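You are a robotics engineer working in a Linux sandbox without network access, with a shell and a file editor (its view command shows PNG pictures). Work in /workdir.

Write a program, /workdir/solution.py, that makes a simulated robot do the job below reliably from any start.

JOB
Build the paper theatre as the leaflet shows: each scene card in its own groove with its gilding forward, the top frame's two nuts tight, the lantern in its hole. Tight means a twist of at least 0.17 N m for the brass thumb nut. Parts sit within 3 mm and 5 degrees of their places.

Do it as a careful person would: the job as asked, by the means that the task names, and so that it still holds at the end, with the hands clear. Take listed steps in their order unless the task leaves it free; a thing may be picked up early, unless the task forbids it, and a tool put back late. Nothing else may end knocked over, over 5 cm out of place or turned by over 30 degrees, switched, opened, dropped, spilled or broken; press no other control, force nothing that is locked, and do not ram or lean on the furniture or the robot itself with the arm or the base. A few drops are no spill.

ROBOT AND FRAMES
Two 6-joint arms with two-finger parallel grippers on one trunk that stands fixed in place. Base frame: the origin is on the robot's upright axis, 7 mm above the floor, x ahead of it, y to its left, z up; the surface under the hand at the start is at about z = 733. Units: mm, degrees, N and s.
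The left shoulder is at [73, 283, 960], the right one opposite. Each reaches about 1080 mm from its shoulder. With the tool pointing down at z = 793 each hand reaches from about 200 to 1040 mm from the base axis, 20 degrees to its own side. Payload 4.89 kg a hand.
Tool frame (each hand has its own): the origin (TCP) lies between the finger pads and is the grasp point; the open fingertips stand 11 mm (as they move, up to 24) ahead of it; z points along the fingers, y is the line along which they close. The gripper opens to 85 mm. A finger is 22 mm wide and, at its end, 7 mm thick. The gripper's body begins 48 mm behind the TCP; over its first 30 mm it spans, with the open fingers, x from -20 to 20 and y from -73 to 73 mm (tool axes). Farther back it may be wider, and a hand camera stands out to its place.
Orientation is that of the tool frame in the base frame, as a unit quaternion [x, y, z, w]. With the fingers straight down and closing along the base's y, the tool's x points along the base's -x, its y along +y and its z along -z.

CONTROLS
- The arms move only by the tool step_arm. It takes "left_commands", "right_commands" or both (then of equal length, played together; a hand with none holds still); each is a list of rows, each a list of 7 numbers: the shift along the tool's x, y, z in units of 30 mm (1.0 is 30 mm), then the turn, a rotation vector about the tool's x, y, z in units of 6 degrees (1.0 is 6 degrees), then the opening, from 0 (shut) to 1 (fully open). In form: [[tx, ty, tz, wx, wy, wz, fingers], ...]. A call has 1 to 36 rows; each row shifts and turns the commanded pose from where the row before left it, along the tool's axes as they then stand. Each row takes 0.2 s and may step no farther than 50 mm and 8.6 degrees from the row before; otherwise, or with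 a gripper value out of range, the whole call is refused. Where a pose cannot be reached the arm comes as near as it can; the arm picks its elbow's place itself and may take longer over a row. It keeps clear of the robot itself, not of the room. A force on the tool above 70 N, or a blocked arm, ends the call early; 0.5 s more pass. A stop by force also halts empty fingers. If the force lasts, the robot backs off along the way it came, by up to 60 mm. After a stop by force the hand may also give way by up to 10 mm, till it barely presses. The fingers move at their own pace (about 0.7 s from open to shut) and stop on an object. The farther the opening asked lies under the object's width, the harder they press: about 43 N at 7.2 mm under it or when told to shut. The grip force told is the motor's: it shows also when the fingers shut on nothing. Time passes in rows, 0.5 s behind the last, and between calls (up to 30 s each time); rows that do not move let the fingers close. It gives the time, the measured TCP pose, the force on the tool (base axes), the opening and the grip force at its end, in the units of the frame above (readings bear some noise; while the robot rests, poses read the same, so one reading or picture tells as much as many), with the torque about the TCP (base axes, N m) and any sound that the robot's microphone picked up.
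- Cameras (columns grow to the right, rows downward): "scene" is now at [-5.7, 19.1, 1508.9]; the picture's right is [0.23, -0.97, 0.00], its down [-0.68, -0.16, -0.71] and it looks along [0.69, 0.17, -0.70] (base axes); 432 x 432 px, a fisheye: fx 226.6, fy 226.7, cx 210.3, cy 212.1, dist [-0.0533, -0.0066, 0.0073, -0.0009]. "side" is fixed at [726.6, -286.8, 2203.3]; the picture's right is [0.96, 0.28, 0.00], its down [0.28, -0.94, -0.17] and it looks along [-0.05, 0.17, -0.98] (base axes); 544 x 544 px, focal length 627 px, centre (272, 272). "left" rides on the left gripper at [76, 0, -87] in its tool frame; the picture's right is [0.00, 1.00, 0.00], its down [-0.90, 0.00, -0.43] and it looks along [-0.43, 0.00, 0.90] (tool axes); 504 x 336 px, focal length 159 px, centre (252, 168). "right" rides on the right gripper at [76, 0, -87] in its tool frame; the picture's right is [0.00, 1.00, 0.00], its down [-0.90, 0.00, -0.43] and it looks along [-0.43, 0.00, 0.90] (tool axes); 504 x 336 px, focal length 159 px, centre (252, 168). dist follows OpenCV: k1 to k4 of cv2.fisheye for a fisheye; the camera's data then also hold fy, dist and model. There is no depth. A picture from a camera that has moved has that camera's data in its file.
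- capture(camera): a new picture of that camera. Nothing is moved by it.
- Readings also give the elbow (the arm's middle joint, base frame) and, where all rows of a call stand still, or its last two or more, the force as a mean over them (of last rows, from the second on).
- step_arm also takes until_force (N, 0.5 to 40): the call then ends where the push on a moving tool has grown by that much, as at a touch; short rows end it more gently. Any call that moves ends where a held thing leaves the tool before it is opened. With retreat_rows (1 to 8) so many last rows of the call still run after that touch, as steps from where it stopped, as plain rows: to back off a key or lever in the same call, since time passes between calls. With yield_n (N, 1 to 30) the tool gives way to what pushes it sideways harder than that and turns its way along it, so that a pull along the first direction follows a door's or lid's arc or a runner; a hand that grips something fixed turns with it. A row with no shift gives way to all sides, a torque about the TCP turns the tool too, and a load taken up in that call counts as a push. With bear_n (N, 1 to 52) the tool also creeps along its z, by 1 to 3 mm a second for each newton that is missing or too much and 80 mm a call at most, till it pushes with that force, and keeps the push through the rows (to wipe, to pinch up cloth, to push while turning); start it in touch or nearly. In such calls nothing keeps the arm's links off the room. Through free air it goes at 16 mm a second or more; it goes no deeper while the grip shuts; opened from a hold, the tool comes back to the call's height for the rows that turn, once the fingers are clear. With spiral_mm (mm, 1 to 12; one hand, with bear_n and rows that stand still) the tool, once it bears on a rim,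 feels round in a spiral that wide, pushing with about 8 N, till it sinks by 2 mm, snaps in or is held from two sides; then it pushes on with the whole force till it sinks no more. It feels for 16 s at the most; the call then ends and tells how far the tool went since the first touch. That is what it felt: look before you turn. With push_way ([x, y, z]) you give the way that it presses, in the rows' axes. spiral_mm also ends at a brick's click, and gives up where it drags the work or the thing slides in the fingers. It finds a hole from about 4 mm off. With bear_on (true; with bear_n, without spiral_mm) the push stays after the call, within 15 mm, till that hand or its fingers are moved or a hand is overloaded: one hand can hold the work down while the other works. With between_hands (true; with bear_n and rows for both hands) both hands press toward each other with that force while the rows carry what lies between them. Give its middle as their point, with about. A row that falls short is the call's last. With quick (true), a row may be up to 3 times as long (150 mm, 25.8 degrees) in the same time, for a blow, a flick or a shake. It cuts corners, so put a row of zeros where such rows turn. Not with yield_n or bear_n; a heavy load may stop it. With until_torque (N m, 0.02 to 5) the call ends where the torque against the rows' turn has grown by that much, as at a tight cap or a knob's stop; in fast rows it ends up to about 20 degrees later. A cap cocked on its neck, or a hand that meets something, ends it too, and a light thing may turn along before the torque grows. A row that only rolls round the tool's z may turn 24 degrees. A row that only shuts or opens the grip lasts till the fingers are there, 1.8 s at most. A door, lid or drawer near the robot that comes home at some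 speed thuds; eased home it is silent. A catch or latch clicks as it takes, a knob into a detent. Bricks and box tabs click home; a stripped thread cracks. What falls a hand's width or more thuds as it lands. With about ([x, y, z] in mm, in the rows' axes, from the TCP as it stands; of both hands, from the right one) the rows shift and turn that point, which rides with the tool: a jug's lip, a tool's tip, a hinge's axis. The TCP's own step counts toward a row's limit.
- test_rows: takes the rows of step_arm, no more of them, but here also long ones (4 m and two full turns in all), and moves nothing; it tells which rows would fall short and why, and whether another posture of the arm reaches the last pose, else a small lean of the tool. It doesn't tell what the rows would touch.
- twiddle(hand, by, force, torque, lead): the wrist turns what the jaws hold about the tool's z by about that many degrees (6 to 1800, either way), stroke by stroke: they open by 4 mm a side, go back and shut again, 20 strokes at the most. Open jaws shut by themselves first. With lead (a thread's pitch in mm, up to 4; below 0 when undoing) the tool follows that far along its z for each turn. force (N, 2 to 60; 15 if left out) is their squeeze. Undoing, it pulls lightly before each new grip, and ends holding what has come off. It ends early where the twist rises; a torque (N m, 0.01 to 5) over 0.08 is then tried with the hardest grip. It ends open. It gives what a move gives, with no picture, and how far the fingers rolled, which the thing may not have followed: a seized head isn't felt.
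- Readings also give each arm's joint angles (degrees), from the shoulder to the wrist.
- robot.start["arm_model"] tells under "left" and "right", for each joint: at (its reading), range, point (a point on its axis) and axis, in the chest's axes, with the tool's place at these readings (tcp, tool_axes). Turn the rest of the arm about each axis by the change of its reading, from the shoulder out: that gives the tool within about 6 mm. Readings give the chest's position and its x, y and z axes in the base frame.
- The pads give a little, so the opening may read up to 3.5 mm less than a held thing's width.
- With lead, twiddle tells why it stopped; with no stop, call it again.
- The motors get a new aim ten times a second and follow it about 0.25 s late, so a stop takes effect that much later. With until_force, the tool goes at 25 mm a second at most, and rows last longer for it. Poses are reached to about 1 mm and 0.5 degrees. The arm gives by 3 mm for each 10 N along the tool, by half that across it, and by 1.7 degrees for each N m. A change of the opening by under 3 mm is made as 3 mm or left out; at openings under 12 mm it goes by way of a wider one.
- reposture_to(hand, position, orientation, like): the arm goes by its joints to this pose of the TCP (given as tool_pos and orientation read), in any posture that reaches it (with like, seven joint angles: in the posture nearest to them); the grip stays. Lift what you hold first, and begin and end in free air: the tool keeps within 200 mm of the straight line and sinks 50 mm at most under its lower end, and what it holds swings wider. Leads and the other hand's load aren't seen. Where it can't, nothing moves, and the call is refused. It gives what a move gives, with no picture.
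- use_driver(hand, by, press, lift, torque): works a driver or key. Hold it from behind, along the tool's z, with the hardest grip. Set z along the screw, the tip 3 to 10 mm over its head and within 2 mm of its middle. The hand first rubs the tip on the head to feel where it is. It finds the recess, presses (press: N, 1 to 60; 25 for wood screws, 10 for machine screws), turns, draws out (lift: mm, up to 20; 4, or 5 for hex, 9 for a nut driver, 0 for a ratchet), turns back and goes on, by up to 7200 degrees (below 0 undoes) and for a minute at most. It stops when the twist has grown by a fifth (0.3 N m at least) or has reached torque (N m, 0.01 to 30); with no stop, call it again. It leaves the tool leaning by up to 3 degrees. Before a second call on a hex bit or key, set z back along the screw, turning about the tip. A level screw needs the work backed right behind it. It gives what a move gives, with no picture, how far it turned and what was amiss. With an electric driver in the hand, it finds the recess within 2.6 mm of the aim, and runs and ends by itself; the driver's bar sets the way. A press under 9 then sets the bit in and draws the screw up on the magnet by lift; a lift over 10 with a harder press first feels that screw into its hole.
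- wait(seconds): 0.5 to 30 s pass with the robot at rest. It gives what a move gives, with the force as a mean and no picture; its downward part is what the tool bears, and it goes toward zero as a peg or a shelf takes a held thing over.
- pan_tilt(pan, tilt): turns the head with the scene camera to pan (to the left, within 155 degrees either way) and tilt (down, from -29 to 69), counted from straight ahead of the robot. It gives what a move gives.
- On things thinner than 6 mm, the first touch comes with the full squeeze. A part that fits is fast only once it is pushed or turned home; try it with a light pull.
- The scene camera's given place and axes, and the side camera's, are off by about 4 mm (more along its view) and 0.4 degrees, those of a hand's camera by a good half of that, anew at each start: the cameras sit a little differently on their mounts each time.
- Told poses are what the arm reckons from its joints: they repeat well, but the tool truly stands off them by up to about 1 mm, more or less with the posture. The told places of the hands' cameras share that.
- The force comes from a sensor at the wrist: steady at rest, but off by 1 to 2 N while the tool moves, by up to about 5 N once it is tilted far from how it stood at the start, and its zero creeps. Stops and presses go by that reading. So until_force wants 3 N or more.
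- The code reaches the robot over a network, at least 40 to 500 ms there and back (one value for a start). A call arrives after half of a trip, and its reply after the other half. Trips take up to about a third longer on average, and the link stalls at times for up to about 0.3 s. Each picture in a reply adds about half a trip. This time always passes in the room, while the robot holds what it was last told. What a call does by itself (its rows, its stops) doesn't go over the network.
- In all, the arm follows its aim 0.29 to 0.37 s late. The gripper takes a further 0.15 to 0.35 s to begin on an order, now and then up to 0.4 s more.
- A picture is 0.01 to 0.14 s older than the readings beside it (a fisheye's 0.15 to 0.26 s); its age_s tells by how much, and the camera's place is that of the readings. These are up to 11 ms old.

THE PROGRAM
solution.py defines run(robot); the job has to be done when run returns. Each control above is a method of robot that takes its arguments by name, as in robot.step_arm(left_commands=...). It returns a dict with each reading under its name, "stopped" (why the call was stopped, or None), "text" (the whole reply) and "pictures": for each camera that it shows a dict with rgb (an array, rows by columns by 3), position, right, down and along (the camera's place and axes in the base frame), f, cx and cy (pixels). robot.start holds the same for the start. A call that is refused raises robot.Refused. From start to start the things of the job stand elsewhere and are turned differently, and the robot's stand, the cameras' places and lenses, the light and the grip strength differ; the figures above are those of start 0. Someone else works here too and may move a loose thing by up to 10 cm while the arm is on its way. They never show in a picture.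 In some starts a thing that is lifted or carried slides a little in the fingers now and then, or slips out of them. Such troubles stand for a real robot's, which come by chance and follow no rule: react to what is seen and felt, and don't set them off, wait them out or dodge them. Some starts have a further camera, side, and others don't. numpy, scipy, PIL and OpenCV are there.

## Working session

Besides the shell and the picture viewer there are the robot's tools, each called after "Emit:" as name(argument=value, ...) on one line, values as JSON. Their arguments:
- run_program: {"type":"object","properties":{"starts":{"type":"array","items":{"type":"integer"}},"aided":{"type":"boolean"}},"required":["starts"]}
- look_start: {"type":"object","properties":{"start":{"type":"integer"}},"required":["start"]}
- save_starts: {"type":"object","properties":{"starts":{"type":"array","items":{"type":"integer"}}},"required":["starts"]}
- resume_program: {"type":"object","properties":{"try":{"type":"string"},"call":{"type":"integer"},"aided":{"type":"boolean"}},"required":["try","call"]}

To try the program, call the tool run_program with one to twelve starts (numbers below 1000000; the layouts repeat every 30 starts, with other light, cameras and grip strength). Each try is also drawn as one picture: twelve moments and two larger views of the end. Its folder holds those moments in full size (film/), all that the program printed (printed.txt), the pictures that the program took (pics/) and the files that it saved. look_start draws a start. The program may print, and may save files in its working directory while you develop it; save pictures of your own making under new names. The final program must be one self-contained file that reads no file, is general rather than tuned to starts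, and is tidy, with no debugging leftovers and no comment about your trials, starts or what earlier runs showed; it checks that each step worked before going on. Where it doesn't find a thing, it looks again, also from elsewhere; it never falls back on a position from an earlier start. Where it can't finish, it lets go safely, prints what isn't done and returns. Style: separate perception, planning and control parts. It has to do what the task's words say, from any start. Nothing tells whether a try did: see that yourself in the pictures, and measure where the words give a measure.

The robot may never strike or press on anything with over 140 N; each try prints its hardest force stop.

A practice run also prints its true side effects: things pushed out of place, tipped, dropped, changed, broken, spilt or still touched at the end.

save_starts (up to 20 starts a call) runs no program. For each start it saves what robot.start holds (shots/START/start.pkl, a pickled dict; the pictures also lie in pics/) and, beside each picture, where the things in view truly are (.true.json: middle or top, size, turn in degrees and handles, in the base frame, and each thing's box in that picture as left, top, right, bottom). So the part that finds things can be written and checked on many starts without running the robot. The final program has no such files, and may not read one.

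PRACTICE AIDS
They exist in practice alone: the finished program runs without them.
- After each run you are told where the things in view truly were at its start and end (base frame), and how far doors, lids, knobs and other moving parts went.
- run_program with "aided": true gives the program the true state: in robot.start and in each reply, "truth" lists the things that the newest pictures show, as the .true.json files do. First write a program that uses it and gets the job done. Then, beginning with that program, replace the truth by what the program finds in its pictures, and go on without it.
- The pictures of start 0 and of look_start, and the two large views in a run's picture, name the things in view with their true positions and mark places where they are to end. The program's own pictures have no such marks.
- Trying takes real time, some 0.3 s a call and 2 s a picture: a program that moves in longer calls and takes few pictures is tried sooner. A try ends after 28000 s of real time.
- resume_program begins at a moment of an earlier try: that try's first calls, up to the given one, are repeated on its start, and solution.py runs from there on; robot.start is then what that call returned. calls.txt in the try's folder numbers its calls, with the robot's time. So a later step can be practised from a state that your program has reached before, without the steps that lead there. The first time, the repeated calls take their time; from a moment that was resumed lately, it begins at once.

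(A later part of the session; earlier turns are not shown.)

```bash
cd /workdir && ls && wc -l src/*.py dev.py off.py && cat build.sh && ls runs/011_start0 && grep -E 'PLAN|SEATED|blocked|above seat|KNOWN|fit Lantern' runs/011_start0/log.txt | cut -c1-220 | head -80
```

```text
ba1.py
ba2.py
build.sh
dev.py
dump.py
exp
kin0.py
leafrect.py
lib0.py
meas.py
off.py
pics
reach.py
runs
sheet.py
shots
solution.py
src
start0
t1.py
t2.py
t3.py
tmp
up.py
vis0.py
  120 src/10_geometry.py
  228 src/20_kit.py
  416 src/30_vision.py
  160 src/40_planning.py
  104 src/50_control.py
  225 src/60_job.py
   54 dev.py
   57 off.py
 1364 total
#!/bin/bash
# build.sh [final | extra files...]
cd /workdir
if [ "$1" = final ]; then cat src/*.py > solution.py; else cat src/*.py "$@" dev.py > solution.py; fi
python3 -c "import ast;ast.parse(open('solution.py').read())"
calls.txt
film
film.png
log.txt
pics
printed.txt
solution.py
views.pkl
KNOWN sky [ -53.62 -235.2    72.87   -0.11   -1.48   -0.31] 308.0
KNOWN curtain [-129.11 -235.2    72.38    0.1     1.88   -0.21] 200.0
KNOWN forest [ -91.33 -235.21   72.42    0.06    0.35   -0.24] 176.0
KNOWN leaflet [245.13   1.65 -18.97  -0.05   1.72   3.53] 62.0
KNOWN lantern [ -61.92 -354.9    53.4    -0.48   -0.03   -0.17] 138.0
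KNOWN hill [-50.   235.49  73.24  -0.07  -0.04  -0.07] 297.0
KNOWN arch [-92.14 235.48  72.88   0.04  -1.16  -0.06] 244.0
KNOWN fence [-12.15 235.35  73.26  -0.03  -3.44   0.04] 198.0
KNOWN town [-127.08  231.66   71.37   -0.18    1.85    0.04] 76.0
KNOWN wall [ 38.29 235.51  81.92  -0.11   0.02  -0.08] 528.0
KNOWN wall [  -3.09 -235.46   81.49    0.01   -0.06   -0.17] 446.0
KNOWN frame [ 114.69 -294.73   -9.42    0.1    -0.3   -10.38] 356.0
KNOWN nut [ 12.61 424.09  -5.06   0.    -0.01   0.  ] 125.0
PLAN wall left [-0.   28.    4.63] -85.22 0.0 3.25
above seat 0.06
SEATED wall [ 0.19 -0.09 -0.62 -0.11 -0.02 -0.26]
PLAN wall right [ -0.   -28.     4.63] 94.69 0.0 3.22
above seat 0.2
SEATED wall [ 0.4  -0.35  0.08  0.03 -0.05 -0.14]
PLAN sky right [-0.   15.   15.51] -85.45 0.0 2.9
above seat 4.25
SEATED sky [ 0.25 -0.39  1.12 -0.1  -0.2   0.05]
PLAN hill right [-0.   15.   15.51] -85.21 0.0 2.94
above seat 6.78
SEATED hill [ 0.03  0.45  1.59  0.06 -0.09 -0.32]
PLAN town right [-0.   15.   15.51] -85.11 0.0 2.45
above seat -0.07
SEATED town [-0.07 -0.25  1.34 -0.07  0.    0.02]
PLAN forest right [-0.   15.   15.51] -85.38 0.0 2.92
above seat 1.41
SEATED forest [ 0.1  -0.45  1.25 -0.07 -0.41  0.25]
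PLAN fence left [-0.   15.   15.51] -85.1 0.0 3.03
above seat 1.86
SEATED fence [ 0.11 -0.6   1.47 -0.14 -0.26 -0.17]
PLAN curtain right [-0.   15.   15.51] -85.35 0.0 3.03
above seat 2.08
SEATED curtain [ 0.13 -0.18  0.9  -0.07 -0.32  0.13]
PLAN arch right [-0.   15.   15.51] -85.2 0.0 3.03
PLAN arch right [-0.   15.   15.51] -85.04 0.0 3.03
above seat 2.88
SEATED arch [-0.06 -0.61  1.47 -0.11 -0.21 -0.07]
PLAN frame right [57.5  -0.   17.07] 84.48 0.0 3.03
above seat 0.37
SEATED frame [-0.04 -0.32  0.25 -0.06  0.01 -0.05]
PLAN lantern right [-0.    0.    4.61] 4.69 0.0 3.47
   fit Lantern views=[341] x=[-0.21 -0.13  0.    0.43 -0.29 -0.  ] sd=[0.48 0.29 0.68 0.42 0.49 0.1 ] sup=0.94 n=44
   fit Lantern views=[353] x=[-0.05  0.23 -0.77 -0.26 -0.3   0.  ] sd=[1.06 0.17 1.62 0.24 0.54 0.3 ] sup=0.92 n=35
above seat 7.11
   fit Lantern views=[366] x=[-0.37  0.1  -0.15 -0.12  0.3  -0.  ] sd=[1.12 0.21 1.68 0.26 0.71 0.3 ] sup=0.34 n=13
above seat 6.83
   fit Lantern views=[379] x=[-0.24  0.03 -0.27 -0.04  0.37 -0.  ] sd=[1.12 0.21 1.68 0.26 0.69 0.3 ] sup=0.31 n=12
above seat 7.12
   fit Lantern views=[392] x=[-0.34  0.1  -0.43 -0.1   0.01 -0.  ] sd=[1.12 0.2  1.67 0.26 0.68 0.3 ] sup=0.42 n=16
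above seat 6.97
   fit Lantern views=[405] x=[-0.35  0.05 -0.41 -0.08 -0.2  -0.  ] sd=[1.12 0.2  1.68 0.26 0.61 0.3 ] sup=0.42 n=16
above seat 7.2
   fit Lantern views=[418] x=[-0.48  0.03 -0.29 -0.06 -0.11 -0.  ] sd=[1.12 0.2  1.67 0.26 0.66 0.3 ] sup=0.47 n=18
above seat 7.08
```

```bash
cd /workdir && cat src/10_geometry.py src/20_kit.py
```

```text
import itertools
from dataclasses import dataclass, field

import cv2
import numpy as np
from numpy.linalg import inv, norm
from scipy.optimize import linear_sum_assignment
from scipy.spatial.transform import Rotation

# ======================================================================================
# Geometry. Poses are 4 x 4 matrices; lengths are in mm, angles in degrees.
# ======================================================================================


def unit(v):
    v = np.asarray(v, float)
    return v / np.maximum(norm(v, axis=-1, keepdims=True), 1e-9)


def pose_of(rotation, position):
    pose = np.eye(4)
    pose[:3, :3], pose[:3, 3] = rotation, position
    return pose


def shift(x=0.0, y=0.0, z=0.0):
    return pose_of(np.eye(3), (x, y, z))


def turn(x=0.0, y=0.0, z=0.0):
    """The pose that turns by this rotation vector."""
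    return pose_of(cv2.Rodrigues(np.radians([x, y, z]))[0], 0)


def nudge(six):
    """The pose for a shift (first three numbers) and a rotation vector (last three)."""
    return shift(*six[:3]) @ turn(*six[3:])


def six_of(pose):
    return np.r_[pose[:3, 3], Rotation.from_matrix(pose[:3, :3]).as_rotvec(degrees=True)]


def apply(pose, points):
    return np.asarray(points, float) @ pose[:3, :3].T + pose[:3, 3]


def yaw_of(pose):
    return np.degrees(np.arctan2(pose[1, 0], pose[0, 0]))


def tilt_of(pose):
    return np.degrees(np.arccos(np.clip(abs(pose[2, 2]), 0, 1)))


def level(pose):
    return shift(*pose[:3, 3]) @ turn(z=yaw_of(pose))


def raised(pose, by):
    return shift(z=by) @ pose


def gap_between(a, b):
    """Distance and angle between two poses."""
    six = six_of(inv(a) @ b)
    return norm(six[:3]), norm(six[3:])


def pointing_down(yaw=0.0, lean=0.0):
    """Tool axes with the fingers down. At yaw 0 the camera is on the -x side; lean swings
    the fingers away from the camera's side."""
    return turn(z=yaw) @ turn(y=180.0 - lean)


@dataclass
class Box:
    pose: np.ndarray
    half: np.ndarray

    @staticmethod
    def spanning(x, y, z):
        spans = np.array([x, y, z], float)
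        return Box(shift(*spans.mean(1)), np.abs(spans[:, 1] - spans[:, 0]) / 2)

    def moved(self, pose):
        return Box(pose @ self.pose, self.half)

    def grown(self, by):
        return Box(self.pose, self.half + by)

    def distance(self, points):
        """Signed distance of points from the surface."""
        out = np.abs(apply(inv(self.pose), points)) - self.half
        return norm(np.maximum(out, 0), axis=-1) + np.minimum(out.max(-1), 0)

    def hides(self, eye, points):
        """Which points lie behind the box as seen from the eye."""
        back = inv(self.pose)
        start = apply(back, eye)
        way = apply(back, points) - start
        way = np.where(np.abs(way) < 1e-9, 1e-9, way)
        a, b = (-self.half - start) / way, (self.half - start) / way
        enter, leave = np.minimum(a, b).max(-1), np.maximum(a, b).min(-1)
        return (enter < leave) & (leave > 0) & (enter < 1)

    def surface(self, spacing=8.0):
        axes = [np.linspace(-h, h, int(2 * h / spacing) + 2) for h in self.half]
        grid = np.stack(np.meshgrid(*axes), -1).reshape(-1, 3)
        return apply(self.pose, grid[(np.abs(grid) >= self.half - 1e-6).any(1)])


def moved(boxes, pose):
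    return [box.moved(pose) for box in boxes]


class Trouble(Exception):
    """A step did not work out."""


# ======================================================================================
# The kit and the hand. Each part's origin is the middle of its top. The plinth's x axis
# points to the back of the stage, its y axis to the left.
# ======================================================================================

PLINTH_HEIGHT = 18.0
STAGE_X = 16.0  # the middle of the walls, the studs and the middle groove
STUD_Y, STUD_TOP, STUD_RADIUS = 88.0, 110.0, 2.5
LANTERN_HOLE = (-71.1, 42.1)
WALL_Y, WALL_HEIGHT, WALL_TOP = 69.2, 96.0, 88.0
GROOVE_PITCH, GROOVE_WIDTH = 16.0, 4.4
CARD_WIDTH, CARD_HEIGHT, CARD_THICKNESS = 134.0, 86.0, 3.0
FRAME_THICKNESS, FRAME_BAR = 9.0, 17.0
NUT_HEIGHT, NUT_RADIUS = 14.0, 12.2
LANTERN_HEIGHT, LANTERN_PEG, LANTERN_RADIUS = 67.0, 7.0, 7.5
RACK_HEIGHT = 20.0
RACK_FLOOR = 5.0  # walls, cards and the lantern stand this far above the table

# The leaflet's order, from the back groove to the front one. Each card's colour is given
# as the logarithm of its red, green and blue against those of the plinth.
CARDS = {"sky": (0.09, 0.32, 0.69), "hill": (0.59, 0.38, 0.77), "town": (-0.1, 0.45, 0.4),
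         "forest": (0.32, 0.58, 0.11), "fence": (0.91, 0.5, 0.0), "curtain": (0.81, 0.02, 0.01),
         "arch": (1.16, 1.12, 0.96)}


def line(a, b, spacing=4.0, trim=1.5, bright=0):
    """Edge samples from a to b: point, direction, and the brighter side as seen from above
    (1 left, -1 right, 0 either)."""
    a, b = np.asarray(a, float), np.asarray(b, float)
    length, way = norm(b - a), unit(b - a)
    count = max(1, int((length - 2 * trim) / spacing) + 1)
    at = np.linspace(trim, length - trim, count) if count > 1 else np.array([length / 2])
    return np.c_[a + at[:, None] * way, np.tile(way, (count, 1)), np.full(count, bright)]


def circle(x, y, z, radius, count=20, bright=0):
    """Edge samples round a level circle; bright is 1 if the inside is the brighter side."""
    a = np.linspace(0, 2 * np.pi, count, endpoint=False)
    c, s, zero = np.cos(a), np.sin(a), np.zeros(count)
    return np.c_[x + radius * c, y + radius * s, z + zero, -s, c, zero, bright + zero]


def rod(eye, x, y, low, high, radius, spacing=4.0):
    """The two outlines of an upright rod."""
    across = np.cross(unit([eye[0] - x, eye[1] - y, 0]), [0, 0, radius])
    return np.vstack([line(side * across + (x, y, low), side * across + (x, y, high), spacing, 0)
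                      for side in (1, -1)])


def rectangle(half_x, half_y, x=0.0, y=0.0):
    return [(x + half_x, y + half_y), (x - half_x, y + half_y),
            (x - half_x, y - half_y), (x + half_x, y - half_y)]


def prism(eye, corners, depth, spacing=4.0, trim=1.5, bright=0, foot=False, uprights=False):
    """Visible edges of an upright prism whose top (z = 0) has the material to the left of
    its corners. Top edges that a narrow side face would blur are left out."""
    corners = np.c_[corners, np.zeros(len(corners))]
    sides = list(zip(corners, np.roll(corners, -1, 0)))
    facing = [np.cross(unit(b - a), [0, 0, 1]) @ (eye - a) for a, b in sides]
    down, edges = np.array([0, 0, -depth]), [np.zeros((0, 7))]
    for i, (a, b) in enumerate(sides):
        width = facing[i] * depth / (eye[2] + depth) / max(eye[2], 1.0)
        if width < 0.002:
            edges.append(line(a, b, spacing, trim, bright))
        elif width > 0.025 and not bright:
            edges.append(line(a, b, spacing, trim))
        if foot and facing[i] > 0:
            edges.append(line(a + down, b + down, spacing, trim))
        if uprights and (facing[i] > 0) != (facing[i - 1] > 0):
            edges.append(line(a, a + down, 2 * spacing, 4))
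    return np.vstack(edges)


class Plinth:
    boxes = [Box.spanning((-86, 86), (-100, 100), (-PLINTH_HEIGHT, 0))] + [
        Box.spanning((STAGE_X - 2, STAGE_X + 2), (y - 2, y + 2), (0, STUD_TOP))
        for y in (STUD_Y, -STUD_Y)]

    @staticmethod
    def edges(eye):
        edges = [prism(eye, rectangle(86, 100), PLINTH_HEIGHT, 6, 8, bright=-1),
                 circle(*LANTERN_HOLE, 0, 9.5, bright=1)]
        for side in (1, -1):
            slot = rectangle(62.7, 7.6, STAGE_X, side * WALL_Y)
            edges += [line((*a, 0), (*b, 0), 6, 4, bright=-1)
                      for a, b in zip(slot, slot[1:] + slot[:1])]
            edges.append(rod(eye, STAGE_X, side * STUD_Y, 8, 106, STUD_RADIUS + 0.05, 5))
        return np.vstack(edges)


class Wall:
    """Its length lies along y; the grooves face -x."""
    boxes = [Box.spanning((-7, 7), (-62, 62), (-WALL_HEIGHT, 0))]
    solid = [Box.spanning((-1, 7), (-62, 62), (-WALL_HEIGHT, 0))] + [
        Box.spanning((-7, 0), (y - 5.8, y + 5.8), (-WALL_HEIGHT, 0))
        for y in GROOVE_PITCH * np.arange(-3.5, 4)]

    @staticmethod
    def edges(eye):
        edges = [prism(eye, rectangle(7, 62), WALL_HEIGHT, 3, 2, foot=True, uprights=True)]
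        half = GROOVE_WIDTH / 2
        grooves = GROOVE_PITCH * np.arange(-3, 4)
        to_groove = np.abs(edges[0][:, 1, None] - grooves).min(1)
        edges[0] = edges[0][(edges[0][:, 0] > -6.9) | (to_groove > half + 1.5)]
        for y in grooves:
            edges.append(line((-1, y - half, 0), (-1, y + half, 0), 4, 1.5))
            for side in (half, -half):
                edges.append(line((-7, y + side, 0), (-1, y + side, 0), 1.5, 2))
                if eye[0] < -40:
                    edges.append(line((-7, y + side, -5), (-7, y + side, -65), 12, 0))
        return np.vstack(edges)


class Card:
    """Its width lies along y; the gilding faces -x."""
    boxes = [Box.spanning((-1.5, 1.5), (-67, 67), (-CARD_HEIGHT, 0))]

    @staticmethod
    def edges(eye):
        return prism(eye, rectangle(1.5, 67), CARD_HEIGHT, 3, 1.5, foot=True, uprights=True)


class Frame:
    boxes = [Box.spanning(x, y, (-FRAME_THICKNESS, 0)) for x, y in (
        ((-66, -49), (-99, 99)), ((49, 66), (-99, 99)),
        ((-66, 66), (56, 99)), ((-66, 66), (-99, -56)))]

    @staticmethod
    def edges(eye):
        return np.vstack([prism(eye, rectangle(66, 99), FRAME_THICKNESS, 4, 5, bright=1),
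                          prism(eye, rectangle(49, 56)[::-1], FRAME_THICKNESS, 4, 4, bright=1),
                          circle(0, STUD_Y, 0, 3.5, 10, -1), circle(0, -STUD_Y, 0, 3.5, 10, -1)])


class Nut:
    boxes = [Box.spanning((-12.5, 12.5), (-12.5, 12.5), (-NUT_HEIGHT, 0))]
    solid = [Box.spanning((-8, 8), (-8, 8), (-NUT_HEIGHT, -1.5))]

    @staticmethod
    def edges(eye):
        edges = [circle(0, 0, -1.2, NUT_RADIUS, 32), circle(0, 0, 0, 2.7, 10, -1)]
        if norm(eye[:2]) > 0.4 * eye[2]:
            rim = circle(0, 0, -9.5, NUT_RADIUS, 24)
            edges.append(rim[unit(rim[:, :2]) @ unit(eye[:2]) > 0.6])
        return np.vstack(edges)


class Lantern:
    boxes = [Box.spanning((-7.5, 7.5), (-7.5, 7.5), (-LANTERN_HEIGHT, 0))]
    solid = [Box.spanning((-6.6, 6.6), (-6.6, 6.6), (-6.5, -5)),
             Box.spanning((-5.5, 5.5), (-5.5, 5.5), (-21, -8)),
             Box.spanning((-2, 2), (-2, 2), (-58, -21))]

    @staticmethod
    def edges(eye):
        return np.vstack([circle(0, 0, -7, LANTERN_RADIUS, 24), rod(eye, 0, 0, -50, -26, 2.2, 3),
                          circle(0, 0, LANTERN_PEG - LANTERN_HEIGHT, LANTERN_RADIUS, 20)])


class Leaflet:
    """It leans back, towards +x; its origin is the middle of its lower edge."""
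    SHEET = turn(y=-63) @ shift(148.5)
    boxes = [Box.spanning((-148.5, 148.5), (-210, 210), (-3, 0)).moved(SHEET)]

    @classmethod
    def edges(cls, eye):
        corners = apply(cls.SHEET, np.c_[rectangle(148.5, 210), np.zeros(4)])
        return np.vstack([line(a, b, 8, 5, 1) for a, b in zip(corners, np.roll(corners, -1, 0))])


class Group:
    """Several shapes that stand fixed against each other, as (shape, pose)."""

    def __init__(self, members):
        self.members = list(members)
        self.boxes = [box.moved(pose) for shape, pose in self.members for box in shape.boxes]
        self.solid = [box.moved(pose) for shape, pose in self.members
                      for box in getattr(shape, "solid", shape.boxes)]

    def edges(self, eye):
        edges = [(shape.edges(apply(inv(pose), eye)), pose) for shape, pose in self.members]
        return np.vstack([np.c_[apply(pose, own[:, :3]), own[:, 3:6] @ pose[:3, :3].T, own[:, 6]]
                          for own, pose in edges])


class OpenHand:
    """The outline of the open gripper as its own camera sees it, in the tool frame."""
    boxes = []
    LINES = (((10.8, 42.6, 7.6), (11.1, 47.4, 7.4), 2), ((7.8, 42.0, 9.2), (-6.2, 43.5, 12.7), 3),
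             ((-11.5, 43.15, 4.8), (-11.7, 43.2, -22.45), 3),
             ((17.87, 30.4, -48.03), (17.54, 21.47, -58.45), 1.4),
             ((10.98, 8.69, -48.87), (10.87, 14.66, -48.81), 1.4),
             ((11.35, 2.02, -50.64), (11.37, 6.75, -49.37), 1.4),
             ((12.46, 73.24, -41.81), (11.72, 71.06, -64.92), 1.7),
             ((18.61, 37.87, -56.92), (18.57, 29.25, -67.08), 1.8),
             ((7.76, 55.0, 1.6), (7.42, 55.53, -20.1), 4))
    BRIGHT = (1, -1, -1, -1, 1, 1, 1, 1, 1)

    @classmethod
    def edges(cls, eye):
        half = np.vstack([line(a, b, spacing, 0, bright)
                          for (a, b, spacing), bright in zip(cls.LINES, cls.BRIGHT)])
        return np.vstack([half, half * [1, -1, 1, 1, -1, 1, -1]])


def tip_reach(opening):
    """How far the fingertips stand ahead of the TCP; the fingers swing on parallel links."""
    return np.sqrt(57.15 ** 2 - (opening / 2 - 5.5) ** 2) - 32.5


def finger_boxes(opening):
    """The gripper's moving parts and palm in the tool frame."""
    tip, y = tip_reach(opening), opening / 2
    boxes = [Box.spanning((-20, 20), (-38, 38), (-90, -48))]
    for s in (1, -1):
        boxes += [Box.spanning((-11, 11), (s * y, s * (y + 7)), (tip - 38, tip)),
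                  Box.spanning((-8, 8), (s * y, s * (y + 14)), (tip - 38, tip - 6)),
                  Box.spanning((-20, 20), (s * min(y + 1, 20), s * (y + 33)), (-60, tip - 38)),
                  Box.spanning((-14, 14), (0, s * min(y + 50, 74)), (-90, tip - 58))]
    return boxes


CAMERA_MOUNT = shift(75.5, 0, -87) @ turn(y=-25.5) @ turn(z=90)
WRIST_BOXES = [Box.spanning((-38, 38), (-38, 38), (-250, -78)),
               Box.spanning((30, 98), (-25, 25), (-120, -76))]
```

```bash
cd /workdir && cat src/30_vision.py
```

```text
# ======================================================================================
# Perception: pictures, edge fitting and searching
# ======================================================================================


@dataclass
class View:
    """A hand camera's picture, with the tool's pose and opening at that moment."""
    image: np.ndarray
    focal: float
    centre: np.ndarray
    tool: np.ndarray
    mount: np.ndarray
    opening: float

    @property
    def camera(self):
        return self.tool @ self.mount

    def pixels(self, in_camera):
        return self.centre + self.focal * in_camera[..., :2] / np.maximum(in_camera[..., 2:], 1e-3)

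    def sample(self, pixels):
        pixels = np.clip(pixels, -1e4, 1e4).astype(np.float32)
        return cv2.remap(self.image, pixels[..., 0], pixels[..., 1], cv2.INTER_CUBIC,
                         borderMode=cv2.BORDER_REPLICATE)

    def shows(self, points, blockers=(), fingers=True):
        """Which points of the base frame are in the picture and not hidden."""
        in_camera = apply(inv(self.camera), points)
        pixels = self.pixels(in_camera)
        seen = (in_camera[..., 2] > 5) & (pixels > 3).all(-1)
        seen &= (pixels < np.array(self.image.shape[1::-1]) - 4).all(-1)
        if fingers:
            blockers = [*blockers, *(box.grown(1.5).moved(self.tool)
                                     for box in finger_boxes(self.opening))]
        for box in blockers:
            seen[seen] = ~box.hides(self.camera[:3, 3], points[seen])
        return seen

    def tones(self, blockers=()):
        """The picture in log colours; NaN where the gripper or a blocker shows."""
        tones = np.log(cv2.GaussianBlur(self.image, (0, 0), 0.7) + 12)
        for box in [*blockers, *moved(finger_boxes(self.opening), self.tool)]:
            points = apply(inv(self.camera), box.surface(20))
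            pixels = np.clip(self.pixels(points[points[:, 2] > 5]), -5000, 5000)
            if len(pixels) > 2:
                cv2.fillConvexPoly(tones, cv2.convexHull(pixels.astype(np.int32)), (np.nan,) * 3)
        return tones

    def tones_at(self, tones, in_camera):
        pixels = np.clip(self.pixels(in_camera), -1e4, 1e4).astype(np.float32)
        return cv2.remap(tones, pixels, None, cv2.INTER_LINEAR, borderValue=(np.nan,) * 3)


def strongest_edges(view, pixels, normals, bright, reach):
    """Offset along each normal and strength of the best edge within reach pixels."""
    at = np.arange(-reach - 1.5, reach + 1.6, 0.25)
    along = normals[:, None, ::-1] * [1, -1]
    middle = pixels[:, None] + at[:, None] * normals[:, None]
    profile = sum(view.sample(middle + k * along) for k in (-1, 0, 1)) / 3
    slope, at = profile[:, 4:] - profile[:, :-4], at[2:-2]
    strength = norm(slope, axis=2) * (slope.sum(2) * bright[:, None] >= 0)
    peak = np.zeros(strength.shape, bool)
    peak[:, 3:-3] = (strength[:, 3:-3] >= strength[:, 2:-4]) & (strength[:, 3:-3] > strength[:, 4:-2])
    merit = peak * np.sqrt(strength) * np.exp(-0.5 * (at / reach) ** 2)
    rows, best = np.arange(len(pixels)), np.clip(merit.argmax(1), 3, len(at) - 4)
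    a, b, c = (strength[rows, best + k] for k in (-2, 0, 2))
    offset = at[best] + 0.5 * np.clip(0.5 * (a - c) / np.minimum(a - 2 * b + c, -1e-6), -1, 1)
    return offset, b * peak[rows, best]


@dataclass
class Fit:
    values: np.ndarray  # the unknowns
    spread: np.ndarray  # their standard deviations
    support: float  # the share of visible edge samples that found their edge
    count: int  # the number of those samples
    pose: np.ndarray = None

    @property
    def merit(self):
        """Samples that found their edge less those that did not."""
        return self.count * (2 - 1 / max(self.support, 1e-3))


def fit_edges(views, shape, place, sigma, reaches, blockers=(), start=None):
    """Find the unknowns for which the shape's edges lie on those of the pictures.
    place(values, view) is the shape's pose; sigma says how far from 0 the unknowns may be."""
    sigma = np.asarray(sigma, float)
    values = np.zeros(len(sigma)) if start is None else np.array(start, float)
    for reach in reaches:
        matches = [match_edges(view, shape, place(values, view), reach, blockers) for view in views]
        visible = sum(match[-1] for match in matches)

        def misses(trial):
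            return np.concatenate([
                (view.pixels(apply(inv(view.camera) @ place(trial, view), points)) * normals).sum(1)
                - found for view, (points, normals, found, _) in zip(views, matches)])

        for _ in range(4):
            miss = misses(values)
            slopes = np.stack([(misses(values + 0.01 * step) - miss) / 0.01
                               for step in np.eye(len(sigma))], 1)
            scale = max(0.3, reach / 4)
            weights = 1 / (1 + (miss / scale) ** 2) / (2 * scale) ** 2
            stiffness = slopes.T @ (slopes * weights[:, None]) + np.diag(sigma ** -2)
            values = values - np.linalg.solve(stiffness, slopes.T @ (weights * miss) + values / sigma ** 2)
    count = int((np.abs(misses(values)) < 0.6).sum())
    return Fit(values, np.sqrt(np.diag(inv(stiffness))), count / max(visible, 1), count)


def match_edges(view, shape, pose, reach, blockers):
    """The shape's visible edge samples that have an edge near them in the picture: points,
    picture normals, the found edges' places along those, and the number of visible samples."""
    eye = apply(inv(pose), view.camera[:3, 3])
    edges = shape.edges(eye)
    own = [box.grown(-0.3).moved(pose) for box in getattr(shape, "solid", shape.boxes)]
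    edges = edges[view.shows(apply(pose, edges[:, :3]), [*own, *blockers], shape is not OpenHand)]
    to_camera = inv(view.camera) @ pose
    pixels = view.pixels(apply(to_camera, edges[:, :3]))
    ahead = view.pixels(apply(to_camera, edges[:, :3] + edges[:, 3:6])) - pixels
    usable = norm(ahead, axis=1) > 0.05
    edges, pixels, normals = edges[usable], pixels[usable], unit(ahead[usable])[:, ::-1] * [1, -1]
    if not len(edges):
        return edges[:, :3], normals, np.zeros(0), 0
    offset, strength = strongest_edges(view, pixels, normals, edges[:, 6], reach)
    found = strength > 5
    return edges[found, :3], normals[found], ((pixels * normals).sum(1) + offset)[found], len(edges)


def align(views, shape, guess, sigma, reaches=(4, 2.5, 1.5, 1.5), blockers=(), pivot=(0, 0, 0)):
    """Refine a shape's pose. sigma bounds its shifts and turns in its own axes, about the pivot."""
    def place(values, _=None):
        return guess @ shift(*pivot) @ nudge(values) @ inv(shift(*pivot))

    fit = fit_edges(views, shape, place, sigma, reaches, blockers)
    fit.pose = place(fit.values)
    return fit


def calibrate_mount(views):
    """The camera's true place on the gripper, from the open gripper's own outline."""
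    def place(values, view):
        return view.camera @ inv(CAMERA_MOUNT @ nudge(values))

    best = None
    for start in np.vstack([np.zeros(3), 4 * np.eye(3), -4 * np.eye(3)]):
        fit = fit_edges(views, OpenHand, place, (4, 4, 4, 0.4, 0.4, 0.4), (10, 6, 3, 1.5, 1.5),
                        start=np.r_[start, 0, 0, 0])
        if best is None or fit.support > best.support:
            best = fit
        if best.support > 0.8:
            break
    if best.support < 0.5:
        raise Trouble("the hand camera does not show the gripper clearly")
    return CAMERA_MOUNT @ nudge(best.values)


def calibrate_roll(views, plinth):
    """How far the gripper is rolled against its readings, and the plinth's pose, from views
    of the plinth taken some way apart."""
    def place(values, view):
        unroll = view.tool @ turn(z=-values[6]) @ inv(view.tool)
        return unroll @ plinth @ nudge(values[:6])

    fit = fit_edges(views, Plinth, place, (5, 5, 8, 0.1, 0.1, 2, 0.5), (5, 3, 2, 1.5, 1.5))
    if fit.support < 0.5:
        raise Trouble("the plinth is not where it seemed to be")
    return fit.values[6], plinth @ nudge(fit.values[:6])


def contrasts(pairs, weight=1.0):
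    """Probes: two points whose colours are compared, and a weight."""
    pairs = np.reshape(pairs, (-1, 6))
    return np.c_[pairs, np.full(len(pairs), weight)]


def across(edges, inside, outside, weight=1.0):
    """Probes across edge samples, from their left (as seen from above) to their right."""
    left = np.cross([0, 0, 1], edges[:, 3:6])
    return contrasts(np.c_[edges[:, :3] + inside * left, edges[:, :3] - outside * left], weight)


def outline(corners, spacing):
    return np.vstack([line((*a, 0), (*b, 0), spacing, 10)
                      for a, b in zip(corners, corners[1:] + corners[:1])])


def towards(colour, full):
    """Rates a difference of log colours by how far it goes in one direction."""
    return lambda difference: np.clip(difference @ np.float32(colour) / full, -1, 1)


def unlike(full):
    return lambda difference: np.minimum(norm(difference, axis=-1) / full, 1)


@dataclass
class Pattern:
    """How a shape is told when it stands on the table."""
    height: float  # of its origin above the table
    probes: np.ndarray
    rate: object
    yaws: object
    step: float  # of the search
    score: float  # the least score of the probes
    play: tuple  # how far the shape may be from where the probes fit best
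    merit: float  # the least merit of its edge fit


PATTERNS = {
    Plinth: Pattern(
        PLINTH_HEIGHT, across(outline(rectangle(86, 100), 25), 7, 7),
        towards((-1, -1, -1), 0.9), range(-30, 31, 4), 6, 0.4, (6, 6, 20, 0.1, 0.1, 3), 60),
    Leaflet: Pattern(
        0, np.vstack([across(line((0, 210, 0), (0, -210, 0), 28, 10), 7, 9),
                      across(Leaflet.edges(None)[::8], 7, 9)]),
        towards((1, 1, 1), 0.9), range(-30, 31, 3), 7, 0.25, (6, 8, 1, 0.1, 2, 2), 20),
    Wall: Pattern(
        RACK_FLOOR + WALL_HEIGHT,
        np.vstack([across(line((7, -62, 0), (7, 62, 0), 16, 6), 3, 3),
                   contrasts([(3, s * 58, 0, 3, s * 66, 0) for s in (1, -1)], 3),
                   contrasts([(-4, y, 0, -4, y + 8, 0) for y in range(-48, 49, 16)], 2),
                   contrasts([(3, y, 0, 3, y + 8, 0) for y in range(-48, 49, 16)], -1.5)]),
        unlike(0.4), (0, 180), 2, 0.6, (3, 3, 2, 0.3, 1.5, 1.5), 120),
    Card: Pattern(
        RACK_FLOOR + CARD_HEIGHT,
        np.vstack([contrasts([(0, y, 0, x, y, 0) for y in range(-60, 61, 20) for x in (4.5, -4.5)]),
                   contrasts([(0, s * 63, 0, 0, s * 71, 0) for s in (1, -1)], 4),
                   contrasts([(0, y - 21, 0, 0, y, 0) for y in range(-42, 64, 21)], -2)]),
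        unlike(0.45), (0,), 1.5, 0.55, (2, 3, 2, 0.3, 2.5, 1.5), 30),
    Frame: Pattern(
        FRAME_THICKNESS, np.vstack([across(outline(rectangle(66, 99), 28), 7, 7),
                                    across(outline(rectangle(49, 56)[::-1], 28), 7, 7)]),
        towards((1, 1, 1), 0.9), range(-90, 90, 6), 6, 0.3, (6, 6, 2, 0.2, 0.2, 5), 60),
    Nut: Pattern(
        NUT_HEIGHT, np.vstack([across(circle(0, 0, 0, 12.5, 10), 4.5, 8),
                               across(circle(0, 0, 0, 8, 5), 0, -8)]),
        towards((0.3, 1, -1), 0.35), (0,), 2.5, 0.5, (3, 3, 1, 0.1, 0.1, 0.1), 25),
    Lantern: Pattern(
        RACK_FLOOR + LANTERN_HEIGHT,
        np.vstack([across(circle(0, 0, z, LANTERN_RADIUS, 8), 4, 4) for z in (-7, -60)]),
        towards((-1, 0, 1), 0.2), (0,), 2, 0.7, (2, 2, 1, 1, 1, 0.1), 30),
}


def search(view, pattern, table, blockers, count):
    """The poses near the camera at which a pattern's probes fit best."""
    plane = table @ shift(z=pattern.height)
    eye = apply(inv(plane), view.camera[:3, 3])
    span = np.arange(-1.4 * eye[2], 1.4 * eye[2], pattern.step)
    cells = np.stack(np.meshgrid(eye[0] + span, eye[1] + span, [0.0]), -1).reshape(-1, 3)
    cells = cells[view.shows(apply(plane, cells), fingers=False)]
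    to_camera, tones = inv(view.camera) @ plane, view.tones(blockers)
    offsets = (cells @ to_camera[:3, :3].T).astype(np.float32)
    weights = pattern.probes[:, 6] / pattern.probes[:, 6].clip(0).sum()
    scores = np.zeros((len(pattern.yaws), len(cells)))
    for score, yaw in zip(scores, pattern.yaws):
        points = apply(to_camera @ turn(z=yaw), pattern.probes[:, :6].reshape(-1, 3))
        for first in range(0, len(cells), 8000):
            seen = view.tones_at(tones, offsets[first:first + 8000, None] + points.astype(np.float32))
            ratings = np.nan_to_num(pattern.rate(seen[:, ::2] - seen[:, 1::2]))
            score[first:first + 8000] = ratings @ weights
    best, found = scores.max(0), []
    while len(found) < count and best.max(initial=0) > pattern.score:
        i = best.argmax()
        found.append(plane @ shift(*cells[i]) @ turn(z=pattern.yaws[scores[:, i].argmax()]))
        best[(np.abs(cells - cells[i])[:, :2] < (6 * pattern.step, 15 * pattern.step)).all(1)] = -1
    return found


def rack_cover(shape, table):
    """Walls and cards stand in racks, which hide their feet."""
    cover = Box.spanning((-2000, 2000), (-2000, 2000), (0, RACK_HEIGHT)).moved(table)
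    return [cover] if shape in (Wall, Card) else []


def spot(views, shape, table, blockers=(), count=3):
    """Fits of the things of this shape that stand on the table, the most convincing first.
    Each guess from one view has to hold up in all of them."""
    pattern, fits = PATTERNS[shape], []
    hiding = [*blockers, *rack_cover(shape, table)]
    for view in views:
        for guess in search(view, pattern, table, blockers, count):
            first = align([view], shape, guess, pattern.play, (5, 3, 2), hiding)
            if first.support > 0.45:
                fits.append(align(views, shape, first.pose, pattern.play, (3, 2, 1.5), hiding))
    distinct = []
    for fit in sorted(fits, key=lambda fit: -fit.merit):
        if fit.merit > pattern.merit and all(
                min(box.distance(fit.pose[:3, 3]) for box in moved(shape.boxes, other.pose)) > 15
                and gap_between(fit.pose, other.pose)[0] > 15 for other in distinct):
            distinct.append(fit)
    return distinct


def colour_at(views, points):
    """The median log colour of some points of the base frame."""
    tones = np.vstack([view.tones_at(view.tones(), apply(inv(view.camera), points)[None])[0]
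                       for view in views])
    tones = tones[np.isfinite(tones[:, 0])]
    return np.median(tones, 0) if len(tones) else np.zeros(3)


def name_of_card(views, pose, grey):
    """The scene whose colour the card at this pose has, or None."""
    colour = colour_at(views, apply(pose, line((0, -60, 0), (0, 60, 0), 6)[:, :3])) - grey
    misses = np.array(list(CARDS.values())) - colour
    lightness = misses.mean(1, keepdims=True)
    distances = norm(np.c_[misses - lightness, 0.5 * lightness], axis=1)
    return list(CARDS)[distances.argmin()] if distances.min() < 0.3 else None


# ======================================================================================
# Perception: what is where
# ======================================================================================

SHAPES = {**dict.fromkeys(CARDS, Card), "wall": Wall, "leaflet": Leaflet, "frame": Frame,
          "lantern": Lantern, "nut": Nut}


@dataclass(eq=False)
class Thing:
    kind: str
    pose: np.ndarray
    merit: float = 0.0

    @property
    def shape(self):
        return SHAPES[self.kind]

    @property
    def boxes(self):
        return moved(self.shape.boxes, self.pose)


@dataclass
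class Scene:
    plinth: np.ndarray
    grey: np.ndarray = None  # the plinth's log colour
    loose: list = field(default_factory=list)  # things where they were last seen
    built: list = field(default_factory=list)  # parts in the theatre, in the plinth's frame
    racks: list = field(default_factory=list)  # boxes

    @property
    def table(self):
        return raised(self.plinth, -PLINTH_HEIGHT)

    @property
    def theatre(self):
        return Group([(Plinth, np.eye(4)), *((part.shape, part.pose) for part in self.built)])

    def known(self, kind):
        return [thing for thing in self.loose if thing.kind == kind]

    def boxes(self, but=()):
        """The boxes of the theatre and of the loose things."""
        return moved(self.theatre.boxes, self.plinth) + [
            box for thing in self.loose if thing not in but for box in thing.boxes]

    def note(self, views, shape):
        """Add the things of this shape that the views show."""
        blockers = self.boxes(but=[thing for thing in self.loose if thing.shape is shape])
        kinds = [kind for kind in SHAPES if SHAPES[kind] is shape]
        for fit in spot(views, shape, self.table, blockers, 7 if shape is Card else 3):
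            kind = name_of_card(views, fit.pose, self.grey) if shape is Card else kinds[0]
            if kind is None:
                continue
            rivals = sorted([*self.known(kind), Thing(kind, fit.pose, fit.merit)],
                            key=lambda thing: -thing.merit)
            room = (2 if shape in (Wall, Nut) else 1) - sum(part.kind == kind for part in self.built)
            kept = []
            for thing in rivals:
                if all(gap_between(thing.pose, other.pose)[0] > 15 for other in kept):
                    kept.append(thing)
            self.loose = [thing for thing in self.loose if thing.kind != kind] + kept[:room]

    def confirm(self, view, thing):
        """Refine a loose thing's pose from close by; False if it is not there."""
        blockers = self.boxes(but=[thing]) + rack_cover(thing.shape, self.table)
        play = np.minimum(PATTERNS[thing.shape].play, (3, 3, 0.7, 1, 1, 2))
        fit = align([view], thing.shape, thing.pose, play, blockers=blockers)
        if fit.support < 0.65 or fit.count < 15:
            return False
        thing.pose = fit.pose
        return True

    def update_plinth(self, view, blockers=()):
        fit = align([view], self.theatre, self.plinth, (2, 2, 2, 0.05, 0.05, 0.5), (3, 2, 1.5, 1.5),
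                    [*blockers, *(box for thing in self.loose for box in thing.boxes)])
        if fit.support < 0.55:
            raise Trouble("the theatre does not look as it should")
        self.plinth = level(fit.pose)

    def inspect(self, view, kind, seat):
        """A part's pose on the plinth, if the view shows it at or near its seat; else None."""
        shape = SHAPES[kind]
        self.update_plinth(view, moved(shape.boxes, self.plinth @ seat))
        blockers = moved(self.theatre.solid, self.plinth)
        for lift in (0, 6, 12):
            fit = align([view], shape, raised(self.plinth @ seat, lift), (1, 1, 3, 0.5, 0.5, 0.7),
                        (3, 2, 1.5, 1.5), blockers)
            if fit.support > 0.65 and fit.count > 15:
                return inv(self.plinth) @ fit.pose
        return None


def measure_in_hand(view, shape, held):
    """A held part's pose in the tool frame, or None. Between the pads it can only slide and
    turn in their plane."""
    def place(values, _=None):
        return view.tool @ shift(z=15) @ nudge(values) @ shift(z=-15) @ held

    fit = fit_edges([view], shape, place, (2.5, 0.25, 2, 0.3, 1.5, 0.3), (4, 2.5, 1.5, 1.5))
    return inv(view.tool) @ place(fit.values) if fit.support > 0.6 else None
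```

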